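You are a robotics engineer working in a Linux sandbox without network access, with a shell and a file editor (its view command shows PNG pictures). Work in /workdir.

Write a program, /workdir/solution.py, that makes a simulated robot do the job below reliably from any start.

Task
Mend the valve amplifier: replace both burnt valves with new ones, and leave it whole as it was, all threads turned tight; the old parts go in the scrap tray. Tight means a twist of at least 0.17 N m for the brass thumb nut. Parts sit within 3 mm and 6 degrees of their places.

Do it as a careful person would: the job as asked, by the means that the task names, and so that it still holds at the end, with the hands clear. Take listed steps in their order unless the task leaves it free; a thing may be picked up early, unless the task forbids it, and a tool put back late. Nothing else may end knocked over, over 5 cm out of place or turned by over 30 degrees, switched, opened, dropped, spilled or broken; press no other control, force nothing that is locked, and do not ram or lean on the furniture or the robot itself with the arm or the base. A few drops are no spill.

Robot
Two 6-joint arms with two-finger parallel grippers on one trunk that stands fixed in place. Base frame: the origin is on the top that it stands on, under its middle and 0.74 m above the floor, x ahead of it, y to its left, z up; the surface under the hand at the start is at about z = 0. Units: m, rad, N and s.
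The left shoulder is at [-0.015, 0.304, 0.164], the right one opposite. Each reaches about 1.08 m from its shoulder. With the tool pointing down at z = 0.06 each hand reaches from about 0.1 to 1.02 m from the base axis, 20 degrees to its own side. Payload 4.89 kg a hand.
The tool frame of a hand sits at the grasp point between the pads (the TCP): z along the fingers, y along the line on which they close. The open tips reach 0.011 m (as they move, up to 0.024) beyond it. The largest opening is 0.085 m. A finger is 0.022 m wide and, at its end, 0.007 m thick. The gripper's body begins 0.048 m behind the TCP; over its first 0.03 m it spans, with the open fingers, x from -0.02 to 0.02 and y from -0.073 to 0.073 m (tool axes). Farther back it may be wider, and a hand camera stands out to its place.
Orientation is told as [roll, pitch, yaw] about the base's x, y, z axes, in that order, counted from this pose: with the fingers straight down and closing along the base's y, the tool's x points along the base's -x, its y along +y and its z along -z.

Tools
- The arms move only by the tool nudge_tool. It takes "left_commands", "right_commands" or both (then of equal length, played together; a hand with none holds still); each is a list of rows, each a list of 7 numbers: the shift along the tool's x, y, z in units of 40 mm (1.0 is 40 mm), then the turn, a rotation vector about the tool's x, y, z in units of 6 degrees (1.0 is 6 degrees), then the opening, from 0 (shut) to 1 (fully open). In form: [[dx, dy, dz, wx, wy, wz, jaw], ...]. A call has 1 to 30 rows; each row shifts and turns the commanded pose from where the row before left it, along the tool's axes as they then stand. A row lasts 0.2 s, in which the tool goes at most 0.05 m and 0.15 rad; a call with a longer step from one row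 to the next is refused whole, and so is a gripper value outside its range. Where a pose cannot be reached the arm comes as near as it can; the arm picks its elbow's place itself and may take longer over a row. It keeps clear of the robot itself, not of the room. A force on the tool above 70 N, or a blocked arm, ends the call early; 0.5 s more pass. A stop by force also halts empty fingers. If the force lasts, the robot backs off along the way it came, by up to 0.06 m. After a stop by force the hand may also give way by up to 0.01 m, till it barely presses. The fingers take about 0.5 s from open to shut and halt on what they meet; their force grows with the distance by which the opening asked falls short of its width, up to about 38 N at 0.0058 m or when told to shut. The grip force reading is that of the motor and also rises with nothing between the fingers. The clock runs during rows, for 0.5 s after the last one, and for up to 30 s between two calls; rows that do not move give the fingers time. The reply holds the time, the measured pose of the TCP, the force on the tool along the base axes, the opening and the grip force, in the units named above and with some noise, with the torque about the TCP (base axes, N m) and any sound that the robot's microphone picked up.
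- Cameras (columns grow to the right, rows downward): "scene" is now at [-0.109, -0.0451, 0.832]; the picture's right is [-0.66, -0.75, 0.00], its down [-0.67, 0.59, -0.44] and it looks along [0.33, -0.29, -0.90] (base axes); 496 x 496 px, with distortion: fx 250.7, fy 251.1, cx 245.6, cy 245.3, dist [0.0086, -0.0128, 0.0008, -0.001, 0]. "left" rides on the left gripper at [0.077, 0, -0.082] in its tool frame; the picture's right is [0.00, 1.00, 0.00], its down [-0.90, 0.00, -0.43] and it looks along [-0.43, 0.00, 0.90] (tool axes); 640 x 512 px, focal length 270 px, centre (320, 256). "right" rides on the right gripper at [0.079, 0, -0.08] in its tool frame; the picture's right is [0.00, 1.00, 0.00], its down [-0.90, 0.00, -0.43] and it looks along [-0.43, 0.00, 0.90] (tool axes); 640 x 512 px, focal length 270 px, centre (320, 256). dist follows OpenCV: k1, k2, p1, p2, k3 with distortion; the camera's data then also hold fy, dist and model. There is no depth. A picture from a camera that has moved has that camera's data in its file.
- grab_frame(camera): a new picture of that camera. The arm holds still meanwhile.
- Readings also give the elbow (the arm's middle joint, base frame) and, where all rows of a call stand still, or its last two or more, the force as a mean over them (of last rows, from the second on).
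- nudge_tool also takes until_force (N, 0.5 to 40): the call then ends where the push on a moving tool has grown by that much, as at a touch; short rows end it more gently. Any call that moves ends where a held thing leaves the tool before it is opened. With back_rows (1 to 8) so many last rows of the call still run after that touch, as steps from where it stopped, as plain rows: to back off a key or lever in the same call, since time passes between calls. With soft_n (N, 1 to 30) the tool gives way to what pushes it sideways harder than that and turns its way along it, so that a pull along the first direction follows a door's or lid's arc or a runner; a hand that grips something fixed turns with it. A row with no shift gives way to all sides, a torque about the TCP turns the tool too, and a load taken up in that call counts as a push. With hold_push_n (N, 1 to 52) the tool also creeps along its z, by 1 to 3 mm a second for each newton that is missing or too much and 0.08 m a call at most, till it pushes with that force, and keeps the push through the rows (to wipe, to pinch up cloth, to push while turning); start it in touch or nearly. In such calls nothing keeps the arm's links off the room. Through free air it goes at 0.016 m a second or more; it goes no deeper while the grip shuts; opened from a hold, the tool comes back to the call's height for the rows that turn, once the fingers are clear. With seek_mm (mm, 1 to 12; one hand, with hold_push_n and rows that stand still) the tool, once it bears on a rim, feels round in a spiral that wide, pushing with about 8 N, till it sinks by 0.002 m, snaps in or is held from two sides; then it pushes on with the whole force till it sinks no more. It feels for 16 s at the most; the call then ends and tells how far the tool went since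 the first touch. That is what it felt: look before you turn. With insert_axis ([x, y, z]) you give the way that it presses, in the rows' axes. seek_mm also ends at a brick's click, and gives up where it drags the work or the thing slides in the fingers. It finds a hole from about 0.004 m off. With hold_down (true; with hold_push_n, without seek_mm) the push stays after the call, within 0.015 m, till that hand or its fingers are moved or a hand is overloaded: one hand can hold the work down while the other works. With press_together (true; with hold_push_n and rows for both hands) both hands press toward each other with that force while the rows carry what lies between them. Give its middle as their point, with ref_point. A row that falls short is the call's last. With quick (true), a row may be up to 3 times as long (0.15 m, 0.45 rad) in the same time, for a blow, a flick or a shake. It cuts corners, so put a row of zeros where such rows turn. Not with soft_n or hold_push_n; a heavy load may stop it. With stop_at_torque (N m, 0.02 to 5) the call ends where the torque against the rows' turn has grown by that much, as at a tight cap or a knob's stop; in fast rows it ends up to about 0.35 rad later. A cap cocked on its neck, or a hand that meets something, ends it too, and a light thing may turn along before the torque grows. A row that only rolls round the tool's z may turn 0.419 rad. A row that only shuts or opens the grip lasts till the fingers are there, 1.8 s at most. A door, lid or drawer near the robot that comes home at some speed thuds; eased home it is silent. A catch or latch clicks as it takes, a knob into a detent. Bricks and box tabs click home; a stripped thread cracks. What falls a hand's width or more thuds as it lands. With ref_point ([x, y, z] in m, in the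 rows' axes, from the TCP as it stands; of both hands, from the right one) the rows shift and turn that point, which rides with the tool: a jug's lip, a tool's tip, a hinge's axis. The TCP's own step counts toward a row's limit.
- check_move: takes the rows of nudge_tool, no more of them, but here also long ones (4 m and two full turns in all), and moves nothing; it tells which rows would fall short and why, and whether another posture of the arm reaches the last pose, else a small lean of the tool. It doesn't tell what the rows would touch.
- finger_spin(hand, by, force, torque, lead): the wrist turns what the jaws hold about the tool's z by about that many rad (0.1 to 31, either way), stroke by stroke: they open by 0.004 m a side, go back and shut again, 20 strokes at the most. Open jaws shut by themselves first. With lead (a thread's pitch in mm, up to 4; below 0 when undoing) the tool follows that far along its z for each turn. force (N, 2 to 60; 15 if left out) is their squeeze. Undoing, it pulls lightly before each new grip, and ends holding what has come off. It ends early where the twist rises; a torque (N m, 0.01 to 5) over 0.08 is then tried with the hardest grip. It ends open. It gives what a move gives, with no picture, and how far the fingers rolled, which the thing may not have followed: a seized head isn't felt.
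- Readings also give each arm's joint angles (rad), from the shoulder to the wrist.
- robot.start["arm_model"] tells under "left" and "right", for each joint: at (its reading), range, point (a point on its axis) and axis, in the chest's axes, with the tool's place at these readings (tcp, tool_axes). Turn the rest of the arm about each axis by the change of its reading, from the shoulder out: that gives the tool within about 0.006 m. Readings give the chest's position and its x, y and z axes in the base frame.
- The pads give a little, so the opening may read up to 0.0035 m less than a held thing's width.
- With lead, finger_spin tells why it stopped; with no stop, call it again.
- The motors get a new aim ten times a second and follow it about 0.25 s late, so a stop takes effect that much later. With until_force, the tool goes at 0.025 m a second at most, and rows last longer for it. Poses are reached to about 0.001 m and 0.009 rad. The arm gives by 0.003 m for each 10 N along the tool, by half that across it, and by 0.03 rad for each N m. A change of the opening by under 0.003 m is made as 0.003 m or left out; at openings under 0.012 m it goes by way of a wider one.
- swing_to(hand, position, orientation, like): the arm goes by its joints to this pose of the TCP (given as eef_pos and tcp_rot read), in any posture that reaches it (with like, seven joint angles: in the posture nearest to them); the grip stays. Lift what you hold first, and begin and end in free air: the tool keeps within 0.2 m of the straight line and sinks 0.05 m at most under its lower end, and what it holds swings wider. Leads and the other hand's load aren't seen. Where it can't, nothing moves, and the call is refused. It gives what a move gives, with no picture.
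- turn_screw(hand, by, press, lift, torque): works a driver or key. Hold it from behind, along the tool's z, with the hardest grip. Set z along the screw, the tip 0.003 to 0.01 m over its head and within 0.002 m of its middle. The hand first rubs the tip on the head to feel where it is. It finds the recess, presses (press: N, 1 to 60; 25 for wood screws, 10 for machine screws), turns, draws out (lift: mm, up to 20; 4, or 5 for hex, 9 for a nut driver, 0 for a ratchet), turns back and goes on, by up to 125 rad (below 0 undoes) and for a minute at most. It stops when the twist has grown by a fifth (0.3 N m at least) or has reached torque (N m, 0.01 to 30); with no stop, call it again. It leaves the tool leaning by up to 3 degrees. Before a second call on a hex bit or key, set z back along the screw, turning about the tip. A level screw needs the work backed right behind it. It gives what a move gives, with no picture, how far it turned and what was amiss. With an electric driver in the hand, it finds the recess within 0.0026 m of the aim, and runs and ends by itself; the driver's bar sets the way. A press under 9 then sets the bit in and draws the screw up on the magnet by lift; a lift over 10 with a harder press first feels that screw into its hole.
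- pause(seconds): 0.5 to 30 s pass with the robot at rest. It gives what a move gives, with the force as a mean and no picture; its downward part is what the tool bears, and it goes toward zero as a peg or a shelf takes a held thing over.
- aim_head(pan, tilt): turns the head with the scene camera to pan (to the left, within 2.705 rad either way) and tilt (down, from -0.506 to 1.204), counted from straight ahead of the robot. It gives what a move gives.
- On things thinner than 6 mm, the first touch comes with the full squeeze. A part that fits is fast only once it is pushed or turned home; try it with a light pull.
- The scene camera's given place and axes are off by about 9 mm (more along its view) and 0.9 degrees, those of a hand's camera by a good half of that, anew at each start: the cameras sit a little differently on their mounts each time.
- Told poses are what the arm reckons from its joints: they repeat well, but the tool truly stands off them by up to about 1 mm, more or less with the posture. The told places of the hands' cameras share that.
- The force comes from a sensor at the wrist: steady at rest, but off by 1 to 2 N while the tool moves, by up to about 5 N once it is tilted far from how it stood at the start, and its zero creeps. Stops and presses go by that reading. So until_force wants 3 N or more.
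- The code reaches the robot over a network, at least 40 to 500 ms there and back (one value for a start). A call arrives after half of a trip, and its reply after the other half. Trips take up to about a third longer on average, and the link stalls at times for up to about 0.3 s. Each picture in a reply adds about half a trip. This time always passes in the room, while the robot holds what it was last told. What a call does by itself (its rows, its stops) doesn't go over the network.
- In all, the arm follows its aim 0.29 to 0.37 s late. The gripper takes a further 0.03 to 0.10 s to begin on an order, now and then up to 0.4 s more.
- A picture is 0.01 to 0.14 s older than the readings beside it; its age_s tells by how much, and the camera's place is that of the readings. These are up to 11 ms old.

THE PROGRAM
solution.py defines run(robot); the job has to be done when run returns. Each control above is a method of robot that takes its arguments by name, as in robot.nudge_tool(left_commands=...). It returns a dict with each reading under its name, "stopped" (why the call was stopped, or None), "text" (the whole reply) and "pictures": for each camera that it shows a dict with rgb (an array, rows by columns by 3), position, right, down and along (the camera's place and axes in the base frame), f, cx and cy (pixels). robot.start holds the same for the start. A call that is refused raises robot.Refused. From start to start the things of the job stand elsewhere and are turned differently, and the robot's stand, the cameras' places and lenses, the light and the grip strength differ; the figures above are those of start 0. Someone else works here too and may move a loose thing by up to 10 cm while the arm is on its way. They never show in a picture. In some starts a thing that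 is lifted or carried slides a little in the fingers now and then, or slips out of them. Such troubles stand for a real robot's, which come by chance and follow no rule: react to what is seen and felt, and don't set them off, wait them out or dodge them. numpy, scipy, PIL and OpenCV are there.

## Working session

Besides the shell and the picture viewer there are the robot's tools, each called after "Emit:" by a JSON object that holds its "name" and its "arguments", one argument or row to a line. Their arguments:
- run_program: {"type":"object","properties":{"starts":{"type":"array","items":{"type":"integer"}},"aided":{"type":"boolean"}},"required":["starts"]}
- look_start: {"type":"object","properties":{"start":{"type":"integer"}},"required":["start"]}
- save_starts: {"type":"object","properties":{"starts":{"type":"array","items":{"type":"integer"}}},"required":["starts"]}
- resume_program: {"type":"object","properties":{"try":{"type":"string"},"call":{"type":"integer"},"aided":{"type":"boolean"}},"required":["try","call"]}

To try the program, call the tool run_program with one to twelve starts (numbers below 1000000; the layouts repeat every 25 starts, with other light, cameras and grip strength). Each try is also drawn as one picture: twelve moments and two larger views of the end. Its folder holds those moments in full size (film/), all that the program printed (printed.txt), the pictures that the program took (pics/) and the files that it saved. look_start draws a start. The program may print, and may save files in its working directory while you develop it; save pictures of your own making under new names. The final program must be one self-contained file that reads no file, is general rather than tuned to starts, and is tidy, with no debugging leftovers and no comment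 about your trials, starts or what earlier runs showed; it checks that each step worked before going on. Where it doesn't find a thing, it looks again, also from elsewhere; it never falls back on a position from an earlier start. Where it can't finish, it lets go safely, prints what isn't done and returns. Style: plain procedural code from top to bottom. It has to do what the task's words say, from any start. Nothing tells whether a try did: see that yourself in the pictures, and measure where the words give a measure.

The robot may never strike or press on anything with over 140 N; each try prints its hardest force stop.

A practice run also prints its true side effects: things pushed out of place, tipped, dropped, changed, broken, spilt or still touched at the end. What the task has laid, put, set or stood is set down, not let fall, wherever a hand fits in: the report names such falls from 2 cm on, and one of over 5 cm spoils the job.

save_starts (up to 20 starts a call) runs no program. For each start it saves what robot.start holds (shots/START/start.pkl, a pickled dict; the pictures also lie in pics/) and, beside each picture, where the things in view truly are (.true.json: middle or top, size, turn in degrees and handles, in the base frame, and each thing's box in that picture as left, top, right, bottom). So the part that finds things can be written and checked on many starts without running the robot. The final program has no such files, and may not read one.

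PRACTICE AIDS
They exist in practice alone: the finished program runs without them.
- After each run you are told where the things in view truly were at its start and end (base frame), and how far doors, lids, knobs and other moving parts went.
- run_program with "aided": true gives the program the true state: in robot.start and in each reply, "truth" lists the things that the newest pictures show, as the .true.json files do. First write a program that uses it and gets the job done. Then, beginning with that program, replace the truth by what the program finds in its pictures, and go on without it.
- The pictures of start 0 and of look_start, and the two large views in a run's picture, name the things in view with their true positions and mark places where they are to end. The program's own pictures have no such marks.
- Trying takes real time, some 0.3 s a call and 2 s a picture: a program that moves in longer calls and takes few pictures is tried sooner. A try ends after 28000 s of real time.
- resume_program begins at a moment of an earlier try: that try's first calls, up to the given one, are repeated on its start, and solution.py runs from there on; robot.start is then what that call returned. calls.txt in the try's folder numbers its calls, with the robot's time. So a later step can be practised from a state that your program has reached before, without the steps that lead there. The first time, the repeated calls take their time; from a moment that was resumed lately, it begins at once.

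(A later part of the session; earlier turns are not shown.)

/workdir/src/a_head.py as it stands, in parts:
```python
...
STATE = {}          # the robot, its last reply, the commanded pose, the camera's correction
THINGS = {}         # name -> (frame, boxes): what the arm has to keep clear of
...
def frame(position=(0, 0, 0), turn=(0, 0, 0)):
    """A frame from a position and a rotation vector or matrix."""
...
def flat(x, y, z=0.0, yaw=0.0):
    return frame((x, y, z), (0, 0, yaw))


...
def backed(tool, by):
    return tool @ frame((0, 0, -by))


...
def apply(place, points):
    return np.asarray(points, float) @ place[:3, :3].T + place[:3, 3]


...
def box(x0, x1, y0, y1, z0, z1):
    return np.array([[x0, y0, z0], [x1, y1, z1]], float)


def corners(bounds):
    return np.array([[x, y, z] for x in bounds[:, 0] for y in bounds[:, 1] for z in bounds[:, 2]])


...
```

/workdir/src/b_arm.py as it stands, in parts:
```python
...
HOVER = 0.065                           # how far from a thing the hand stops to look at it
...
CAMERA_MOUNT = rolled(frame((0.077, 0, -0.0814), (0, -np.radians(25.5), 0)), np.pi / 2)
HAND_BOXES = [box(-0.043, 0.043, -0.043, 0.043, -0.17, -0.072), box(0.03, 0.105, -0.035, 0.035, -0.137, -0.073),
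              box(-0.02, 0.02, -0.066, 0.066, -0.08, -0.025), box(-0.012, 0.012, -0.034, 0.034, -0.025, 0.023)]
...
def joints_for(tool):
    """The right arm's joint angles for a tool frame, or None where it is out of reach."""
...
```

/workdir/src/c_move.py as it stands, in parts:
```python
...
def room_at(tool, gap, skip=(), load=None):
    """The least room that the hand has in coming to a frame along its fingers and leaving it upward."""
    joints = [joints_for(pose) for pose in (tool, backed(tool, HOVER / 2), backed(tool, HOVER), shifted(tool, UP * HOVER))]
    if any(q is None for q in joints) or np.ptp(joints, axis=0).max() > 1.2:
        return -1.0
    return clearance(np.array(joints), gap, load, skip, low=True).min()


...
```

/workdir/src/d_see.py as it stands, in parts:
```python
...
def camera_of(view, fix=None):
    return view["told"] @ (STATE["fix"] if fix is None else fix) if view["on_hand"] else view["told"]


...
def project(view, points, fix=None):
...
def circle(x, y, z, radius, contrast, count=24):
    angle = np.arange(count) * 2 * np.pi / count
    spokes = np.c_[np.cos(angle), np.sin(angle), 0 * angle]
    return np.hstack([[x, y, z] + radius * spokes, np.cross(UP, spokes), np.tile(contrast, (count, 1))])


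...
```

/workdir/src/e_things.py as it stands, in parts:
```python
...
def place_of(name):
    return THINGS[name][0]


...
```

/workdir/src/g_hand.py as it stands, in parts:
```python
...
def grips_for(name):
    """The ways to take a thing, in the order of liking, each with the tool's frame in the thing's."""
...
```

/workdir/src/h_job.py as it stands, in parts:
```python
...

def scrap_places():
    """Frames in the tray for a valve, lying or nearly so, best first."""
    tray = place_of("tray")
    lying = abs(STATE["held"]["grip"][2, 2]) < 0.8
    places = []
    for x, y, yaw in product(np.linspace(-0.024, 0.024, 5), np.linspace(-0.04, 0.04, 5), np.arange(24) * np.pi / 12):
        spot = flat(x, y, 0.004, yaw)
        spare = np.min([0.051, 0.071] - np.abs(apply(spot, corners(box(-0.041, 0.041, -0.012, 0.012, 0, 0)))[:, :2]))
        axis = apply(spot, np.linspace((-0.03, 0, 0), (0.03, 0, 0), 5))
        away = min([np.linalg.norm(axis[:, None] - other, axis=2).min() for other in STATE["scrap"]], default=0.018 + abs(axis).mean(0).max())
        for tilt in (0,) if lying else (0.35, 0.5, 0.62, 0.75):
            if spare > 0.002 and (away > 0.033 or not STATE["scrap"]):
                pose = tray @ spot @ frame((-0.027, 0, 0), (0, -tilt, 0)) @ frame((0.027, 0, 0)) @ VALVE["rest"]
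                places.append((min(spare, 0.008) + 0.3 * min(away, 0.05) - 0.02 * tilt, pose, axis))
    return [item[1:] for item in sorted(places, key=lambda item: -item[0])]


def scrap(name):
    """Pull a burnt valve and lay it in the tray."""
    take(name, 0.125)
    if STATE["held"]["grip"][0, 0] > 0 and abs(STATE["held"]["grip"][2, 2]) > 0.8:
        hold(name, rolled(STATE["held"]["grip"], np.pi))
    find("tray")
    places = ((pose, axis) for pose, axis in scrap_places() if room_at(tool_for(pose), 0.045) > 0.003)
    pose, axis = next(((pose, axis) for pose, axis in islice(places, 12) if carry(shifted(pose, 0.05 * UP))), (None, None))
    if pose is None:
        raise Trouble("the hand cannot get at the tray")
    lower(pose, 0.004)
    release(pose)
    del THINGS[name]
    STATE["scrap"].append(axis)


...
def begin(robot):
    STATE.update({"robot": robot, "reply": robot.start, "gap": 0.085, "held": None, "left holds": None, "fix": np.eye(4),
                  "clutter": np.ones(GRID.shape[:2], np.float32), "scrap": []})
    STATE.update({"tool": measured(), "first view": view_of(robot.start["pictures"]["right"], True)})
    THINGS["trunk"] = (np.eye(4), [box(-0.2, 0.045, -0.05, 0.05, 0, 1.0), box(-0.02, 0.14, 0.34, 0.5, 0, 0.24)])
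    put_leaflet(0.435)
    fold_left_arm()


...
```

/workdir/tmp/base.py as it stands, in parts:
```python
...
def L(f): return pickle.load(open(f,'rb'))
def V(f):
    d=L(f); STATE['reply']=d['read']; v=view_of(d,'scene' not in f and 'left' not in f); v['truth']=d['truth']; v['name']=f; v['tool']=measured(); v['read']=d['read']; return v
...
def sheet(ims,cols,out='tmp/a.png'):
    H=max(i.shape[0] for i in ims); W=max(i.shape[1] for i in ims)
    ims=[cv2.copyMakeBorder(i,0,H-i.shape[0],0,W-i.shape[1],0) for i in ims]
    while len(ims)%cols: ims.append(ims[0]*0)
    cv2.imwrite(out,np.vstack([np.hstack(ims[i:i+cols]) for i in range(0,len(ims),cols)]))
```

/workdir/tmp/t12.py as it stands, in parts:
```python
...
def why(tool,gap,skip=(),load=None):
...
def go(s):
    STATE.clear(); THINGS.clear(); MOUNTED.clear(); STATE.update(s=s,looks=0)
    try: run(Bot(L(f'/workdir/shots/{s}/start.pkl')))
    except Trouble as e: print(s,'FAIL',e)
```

View /workdir/tmp/a.png

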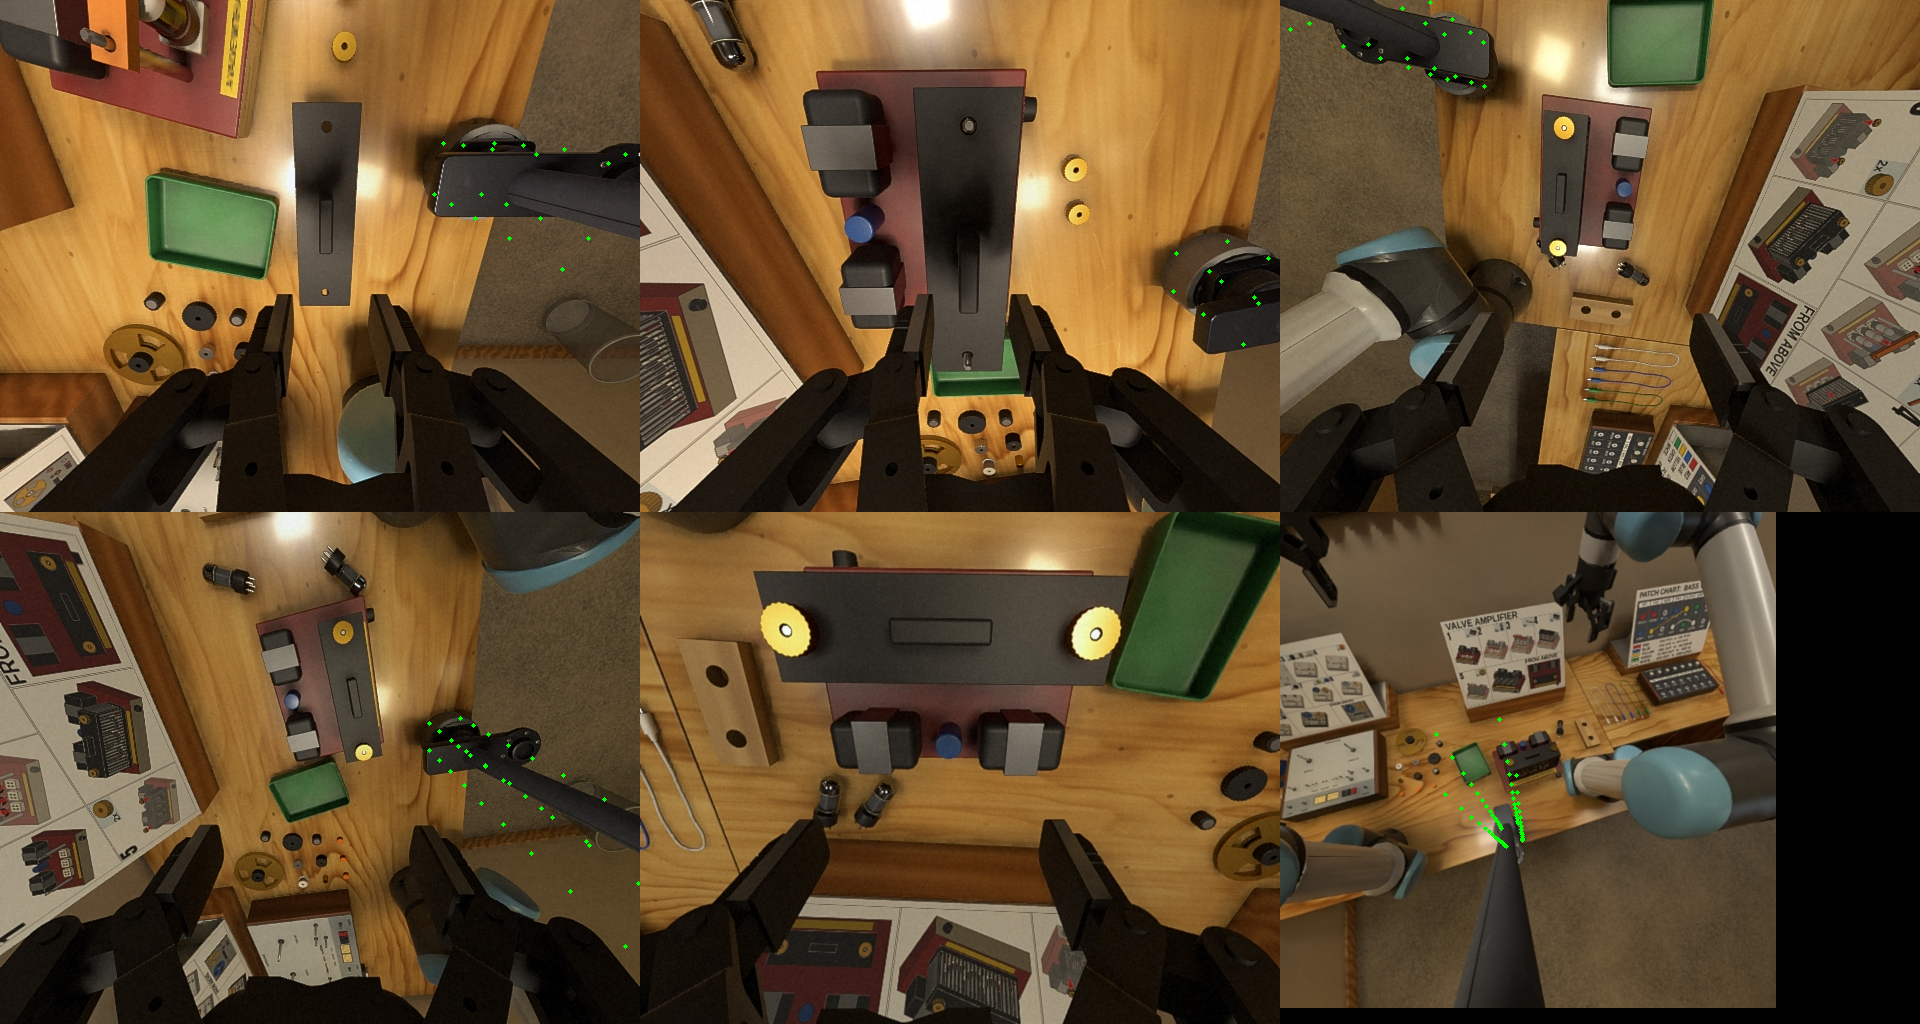

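```bash
cd /workdir; python3 - <<'E'
exec(open('/workdir/tmp/base.py').read())
STATE['fix']=L('tmp/cal_3.pkl')[1]
def plane(v,a,b):
    C=camera_of(v); r=[C[:3,:3]@np.r_[(np.array(p)-v['middle'])/v['focus'],1] for p in(a,b)]; n=np.cross(*r); return n/np.linalg.norm(n),C[:3,3]
P=[plane(V('sv/3/high2.pkl'),(155,45),(20,10)),plane(V('sv/3/high1.pkl'),(480,246),(635,315))]
for z in (.17,.3,.45,.6,.8):
    A=np.array([n[:2] for n,c in P]); b=np.array([n@c-n[2]*z for n,c in P]); print(z,np.linalg.solve(A,b))
for s in range(6): print(L(f'shots/{s}/start.pkl')['pictures']['scene']['position'],L(f'shots/{s}/start.pkl')['head pan, tilt'])
E
```

```text
0.17 [-0.0083 -0.0073]
0.3 [-0.0195 -0.0217]
0.45 [-0.0324 -0.0383]
0.6 [-0.0454 -0.0548]
0.8 [-0.0627 -0.0769]
[-0.109  -0.0451  0.832 ] [-0.724, 1.11]
[-0.1003 -0.062   0.8516] [-0.805, 0.859]
[-0.1027 -0.0717  0.8604] [-0.897, 0.759]
[-0.0964 -0.0186  0.8306] [-0.284, 1.133]
[-0.0951 -0.0134  0.8306] [-0.202, 1.133]
[-0.1071 -0.052   0.8375] [-0.777, 1.033]
```

```bash
cd /workdir; python3 - <<'E'
exec(open('/workdir/tmp/base.py').read())
def plane(v,a,b):
    C=camera_of(v); r=[C[:3,:3]@np.r_[(np.array(p)-v['middle'])/v['focus'],1] for p in(a,b)]; n=np.cross(*r); return n/np.linalg.norm(n),C[:3,3]
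STATE['fix']=L('tmp/cal_3.pkl')[1]
P=[plane(V('sv/3/high2.pkl'),(155,45),(20,10)),plane(V('sv/3/high1.pkl'),(480,246),(635,315)),plane(V('sv/3/scene.pkl'),(228,330),(220,490))]
STATE['fix']=L('tmp/cal_17.pkl')[1]
P+=[plane(V('runs/007_start17/cagedown.pkl'),(520,186),(635,203))]
for n,c in P: print(n,c)
for z in (.17,.3,.45,.6,.8):
    A=np.array([n[:2] for n,c in P]); b=np.array([n@c-n[2]*z for n,c in P]); x=np.linalg.lstsq(A,b,rcond=None)[0]; print(z,x,A@x-b)
E
```

```text
[0.0481 0.9924 0.1137] [ 0.2266 -0.0595  0.526 ]
[0.5435 0.828  0.1383] [ 0.2255 -0.2202  0.5257]
[0.3006 0.951  0.0729] [-0.0964 -0.0186  0.8306]
[0.1427 0.9858 0.0885] [ 0.1748 -0.0472  0.3425]
0.17 [-0.0063 -0.0043] [ 0.0031  0.0036 -0.0075  0.0011]
0.3 [-0.018  -0.0153] [ 0.0064  0.0061 -0.012   0.0001]
0.45 [-0.0316 -0.0281] [ 0.0102  0.0089 -0.0172 -0.0011]
0.6 [-0.0451 -0.0408] [ 0.014   0.0118 -0.0225 -0.0023]
0.8 [-0.0632 -0.0577] [ 0.019   0.0156 -0.0294 -0.0039]
```

```bash
cd /workdir; python3 - <<'E'
p='src/h_job.py'; s=open(p).read()
s=s.replace('''    THINGS["trunk"] = (np.eye(4), [box(-0.2, 0.045, -0.05, 0.05, 0, 1.0), box(-0.02, 0.14, 0.34, 0.5, 0, 0.24)])
''','''    THINGS["trunk"] = (np.eye(4), TRUNK_BOXES)
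''')
a=s.index('def scrap_places'); b=s.index('def scrap(')
s=s[:a]+'''def scrap_places():
    """Frames in the tray for a valve, lying or nearly so, best first: to one side, and away from the other one."""
    crosswise = abs(STATE["held"]["grip"][2, 2]) < 0.95
    places = []
    for x, y, yaw in product(np.linspace(-0.024, 0.024, 5), np.linspace(-0.04, 0.04, 7), np.arange(24) * np.pi / 12):
        spot = flat(x, y, 0.004, yaw)
        spare = np.min([0.051, 0.071] - np.abs(apply(spot, corners(box(-0.041, 0.041, -0.012, 0.012, 0, 0)))[:, :2]))
        axis = apply(spot, np.linspace((-0.03, 0, 0), (0.03, 0, 0), 5))
        away = np.linalg.norm(axis[:, None] - STATE["scrap"], axis=2).min()
        for tilt in (0,) if crosswise else (0.35, 0.55, 0.75):
            pose = place_of("tray") @ spot @ frame((-0.027, 0, 0), (0, -tilt, 0)) @ frame((0.027, 0, 0)) @ VALVE["rest"]
            if spare > 0.002:
                places.append((min(spare, 0.006) + min(away, 0.04) - 0.015 * tilt, pose, axis))
    return [item[1:] for item in sorted(places, key=lambda item: -item[0])]


'''+s[b:]
s=s.replace('STATE["scrap"].append(axis)','STATE["scrap"] = axis').replace('"scrap": []','"scrap": np.zeros((1, 3))')
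open(p,'w').write(s)
p='src/b_arm.py'; s=open(p).read()
s=s.replace('HAND_BOXES = [','''TRUNK_BOXES = [box(-0.13, 0.055, -0.05, 0.05, 0, 0.19), box(-0.1, 0.005, -0.05, 0.03, 0.19, 0.35),
               box(-0.2, -0.008, -0.09, 0.05, 0.35, 1.0), box(-0.02, 0.14, 0.34, 0.5, 0, 0.24)]
HAND_BOXES = [''')
open(p,'w').write(s)
E
export OMP_NUM_THREADS=1 OPENBLAS_NUM_THREADS=1; timeout 570 python3 tmp/mock.py $(seq 0 12) > tmp/o1 2>&1 & timeout 570 python3 tmp/mock.py $(seq 13 24) > tmp/o2 2>&1; wait; cat tmp/o1 tmp/o2 | tr '\n' ' ' | sed 's/ \([0-9]*\)   can take/\n\1 can take/g; s/grip spare//g; s/  */ /g'; python3 - <<'E'
exec(open('/workdir/tmp/base.py').read())
sheet([cv2.imread(f'tmp/plan_{s}.png') for s in range(25)],5)
E
```

```text
0 can take [False, False] dragged [0.04 0.064] [True, False] slow get_ready () 11 0 AWKWARD 0.04 room 0.0054 0 handy 0.04 room 0.0194 1 handy 0.04 room 0.0307 ok 515 sim s 40 looks 16 cpu
1 can take [True, True] 0 AWKWARD 0.071 room 0.0038 0 handy 0.04 room 0.0234 1 handy 0.04 room 0.0044 ok 488 sim s 36 looks 14 cpu
2 can take [True, True] 0 AWKWARD 0.043 room 0.0047 0 handy 0.04 room 0.0134 1 handy 0.04 room 0.0105 ok 521 sim s 36 looks 12 cpu
3 can take [True, False] dragged [0.08 0. ] [True, True] 0 handy 0.04 room 0.0236 1 handy 0.04 room 0.007 ok 470 sim s 38 looks 10 cpu
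4 can take [True, True] FAIL the hand cannot get at the spare 0
5 can take [True, True] slow set_aside ('cage', 0.13) 8 slow set_aside ('bar', 0.05) 9 FAIL the hand cannot get at the valve 0
6 can take [True, True] 0 handy 0.04 room 0.0124 1 AWKWARD 0.055 room 0.0071 1 handy 0.04 room 0.0069 ok 464 sim s 36 looks 10 cpu
7 can take [True, True] 0 handy 0.04 room 0.0379 1 AWKWARD 0.071 room 0.0056 FAIL there is no room to set the spare 1 down
8 can take [False, True] dragged [-0.008 0.112] [True, True] 0 handy 0.04 room 0.0034 1 handy 0.04 room 0.0072 ok 488 sim s 38 looks 10 cpu
9 can take [True, True] 0 AWKWARD 0.043 room 0.0044 0 handy 0.04 room 0.0187 1 handy 0.04 room 0.0078 ok 459 sim s 36 looks 8 cpu
10 can take [True, True] 0 AWKWARD 0.071 room 0.0038 0 handy 0.04 room 0.0139 slow plug_in ('spare 0', 'valve 0') 11 1 handy 0.04 room 0.0031 ok 458 sim s 36 looks 20 cpu
11 can take [False, False] dragged [0.024 0.016] [True, False] slow get_ready () 13 0 handy 0.04 room 0.0094 FAIL the hand cannot get at the spare 1
12 can take [True, True] 0 handy 0.04 room 0.0062 1 AWKWARD 0.043 room 0.0187 1 handy 0.04 room 0.0276 ok 502 sim s 36 looks 8 cpu
13 can take [False, False] dragged [0.024 0.112] [False, False] slow get_ready () 20 FAIL there is no room to set the cage down
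14 can take [True, True] FAIL the hand cannot get at the nut 0
15 can take [False, True] dragged [0.024 0.04 ] [True, True] slow get_ready () 8 0 handy 0.04 room 0.0207 1 handy 0.04 room 0.0045 ok 494 sim s 38 looks 14 cpu
16 can take [True, True] FAIL the hand cannot get at the nut 0
17 can take [True, True] 0 handy 0.04 room 0.0035 1 AWKWARD 0.043 room 0.0237 FAIL there is no room to set the spare 1 down
18 can take [True, True] 0 handy 0.04 room 0.0042 1 handy 0.04 room 0.0045 ok 447 sim s 34 looks 8 cpu
19 can take [False, False] dragged [0.032 0.032] [True, True] slow get_ready () 12 0 handy 0.04 room 0.0049 1 handy 0.04 room 0.0035 ok 498 sim s 38 looks 19 cpu
20 can take [True, False] dragged [0.04 0.016] [True, True] slow get_ready () 8 0 handy 0.04 room 0.0063 1 AWKWARD 0.043 room 0.022 FAIL there is no room to set the spare 1 down
21 can take [True, False] dragged [0.04 0.032] [True, False] slow get_ready () 15 0 handy 0.04 room 0.0034 1 handy 0.04 room 0.0038 ok 501 sim s 38 looks 20 cpu
22 can take [True, True] 0 handy 0.04 room 0.0258 1 handy 0.04 room 0.0076 ok 473 sim s 34 looks 6 cpu
23 can take [True, True] FAIL the hand cannot get at the nut 0
24 can take [False, False] dragged [0.072 0.016] [True, True] slow get_ready () 9 0 handy 0.04 room 0.0073 1 AWKWARD 0.04 room 0.0068 1 handy 0.04 room 0.0214 ok 533 sim s 40 looks 15 cpu 
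```

View /workdir/tmp/a.png

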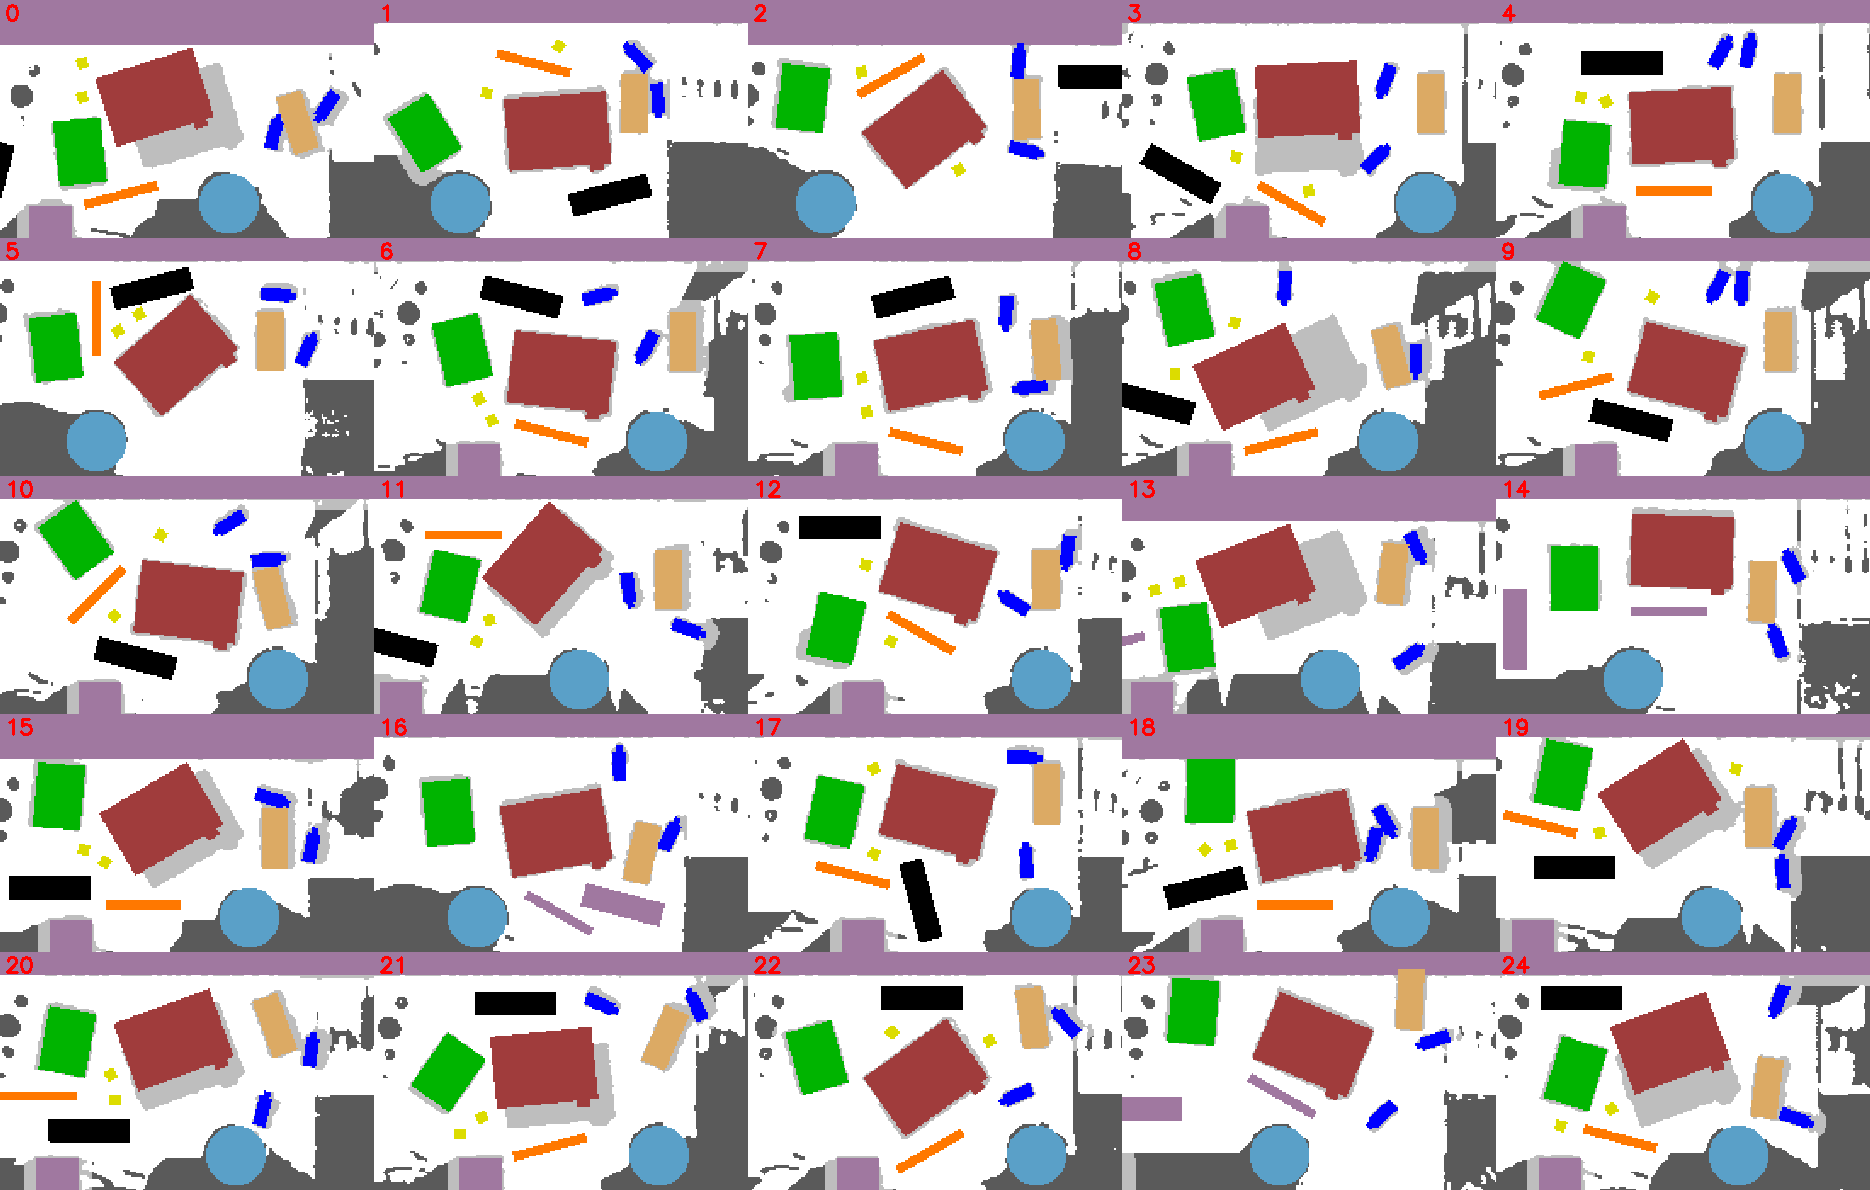

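```bash
cd /workdir; cat > tmp/t13.py <<'E'
exec(open('/workdir/tmp/t12.py').read())
for s,n in ((14,'nut 0'),(16,'nut 0'),(23,'nut 0'),(5,'valve 0'),(4,'spare 0'),(11,'spare 1')):
    go(s)
    G=sorted(grips_for(n),key=lambda g:-room_at(place_of(n)@g['tool'],g['gap'],(n,)))
    for g in G[:2]:
        T=place_of(n)@g['tool']; print('   ',round(room_at(T,g['gap'],(n,)),4),joints_for(T),why(T,g['gap'],(n,)),why(backed(T,HOVER),g['gap']))
    print('   now',joints_for(STATE['tool']),why(STATE['tool'],.04))
E
python3 tmp/t13.py 2>&1 | grep -v "can take\|grip spare"
```

```text
14 FAIL the hand cannot get at the nut 0
    -0.0177 [-0.647  -0.6202  2.4013  1.7811  1.5708  2.5307] [('trunk/link3', -0.013), ('cage/hand11', 0.005)] [('trunk/link3', -0.018), ('clutter/arm', 0.054)]
    -0.0177 [-0.647  -0.6202  2.4013  1.7811  1.5708 -0.0873] [('trunk/link3', -0.013), ('cage/hand10', 0.005)] [('trunk/link3', -0.018), ('clutter/arm', 0.054)]
   now [-0.7541 -0.3935  1.6384  1.245   1.5708 -0.7541] [('trunk/link3', 0.049), ('clutter/arm', 0.054)]
16 FAIL the hand cannot get at the nut 0
    -0.0291 [-1.4386 -0.9935  2.4824  1.489   1.5708 -0.053 ] [('trunk/link3', -0.029), ('cage/hand10', 0.005)] [('trunk/link3', -0.028), ('cage/link1', 0.042)]
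    -0.0291 [-1.4386 -0.9935  2.4824  1.489   1.5708  0.4706] [('trunk/link3', -0.029), ('cage/hand10', 0.005)] [('trunk/link3', -0.028), ('cage/link1', 0.042)]
   now [-1.2132 -0.5109  1.6966  1.1856  1.5708 -1.2132] [('clutter/arm', 0.054), ('trunk/link3', 0.056)]
23 FAIL the hand cannot get at the nut 0
    -0.0084 [-0.5177 -0.6704  2.4182  1.7478  1.5708  0.9223] [('trunk/link3', -0.005), ('cage/hand10', 0.005)] [('trunk/link3', -0.008), ('clutter/arm', 0.054)]
    -0.0084 [-0.5177 -0.6704  2.4182  1.7478  1.5708  2.4931] [('trunk/link3', -0.005), ('cage/hand11', 0.005)] [('trunk/link3', -0.008), ('clutter/arm', 0.054)]
   now [-0.7163 -0.5152  1.6984  1.1832  1.5708 -0.7163] [('trunk/link3', 0.007), ('clutter/arm', 0.054)]
  slow set_aside ('cage', 0.13) 8
  slow set_aside ('bar', 0.05) 9
5 FAIL the hand cannot get at the valve 0
    0.0015 [-1.5009 -0.7521  2.5924  1.8403  1.5708  2.4889] [('trunk/link3', 0.008), ('amplifier/hand2', 0.017)] [('trunk/link3', 0.002), ('amplifier/link1', 0.02)]
    0.0015 [-1.5009 -0.7521  2.5924  1.8403  1.5708 -0.6527] [('trunk/link3', 0.008), ('amplifier/hand2', 0.017)] [('trunk/link3', 0.002), ('amplifier/link1', 0.02)]
   now [-0.4827 -0.3902  2.5819  2.1917  1.5708  2.6589] [('cage/hand87', 0.009), ('tray/hand10', 0.04)]
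4 FAIL the hand cannot get at the spare 0
    0.0166 [-0.2744  0.0077  2.4571  2.3084  1.4155 -0.7951] [('spare 1/hand11', 0.017), ('amplifier/link1', 0.023)] [('amplifier/link1', 0.018), ('leaflet block/hand100', 0.031)]
    0.014 [-0.295   0.0828  2.3442  2.1007  1.393  -0.1662] [('leaflet block/hand2', 0.014), ('spare 1/hand41', 0.015)] [('amplifier/link1', 0.015), ('leaflet block/hand131', 0.034)]
   now [0.9435 0.8096 1.2395 0.996  1.3565 0.1205] [('left hand/link6', -0.022), ('left arm/link6', 0.018)]
  dragged [0.024 0.016] [True, False]
  slow get_ready () 14
11 FAIL the hand cannot get at the spare 1
    0.0254 [-2.0391 -0.1372  2.5883  1.9546  1.2413  0.1343] [('holder/hand15', 0.025), ('clutter/hand101', 0.032)] [('spare 1/hand11', 0.042), ('clutter/hand10', 0.052)]
    0.0241 [-1.9823 -0.2776  2.6864  2.1875  1.2718 -2.8709] [('clutter/hand44', 0.024), ('holder/hand10', 0.037)] [('spare 1/hand14', 0.05), ('clutter/arm', 0.054)]
   now [-0.2126 -0.7722  2.4477  1.6755  1.5708  0.5109] [('amplifier/hand15', 0.025), ('spare 0/hand10', 0.026)]
```

```bash
cd /workdir; python3 - <<'E'
exec(open('/workdir/tmp/base.py').read())
ims=[]
def draw(v,pts):
    im=np.ascontiguousarray(np.uint8(np.clip(v['rgb']*1.6,0,255))[:,:,::-1])
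    for p in pts:
        q=project(v,np.array(p,float)); 
        if np.all(np.abs(q)<2000): cv2.circle(im,(int(q[0]),int(q[1])),2,(0,255,0),-1)
    return im
pts=np.linspace((0,0,.164),(-.16,0,.8),14)
for s,f in ((17,'runs/007_start17/cagedown.pkl'),(3,'sv/3/high2.pkl'),(3,'sv/3/high1.pkl'),(6,'sv/6/high2.pkl'),(4,'sv/4/high2.pkl'),(16,'sv/16/scene.pkl')):
    STATE['fix']=L(f'tmp/cal_{s}.pkl')[1]; ims.append(draw(V(f),pts))
sheet(ims,3)
E
```

```text
(no output)
```

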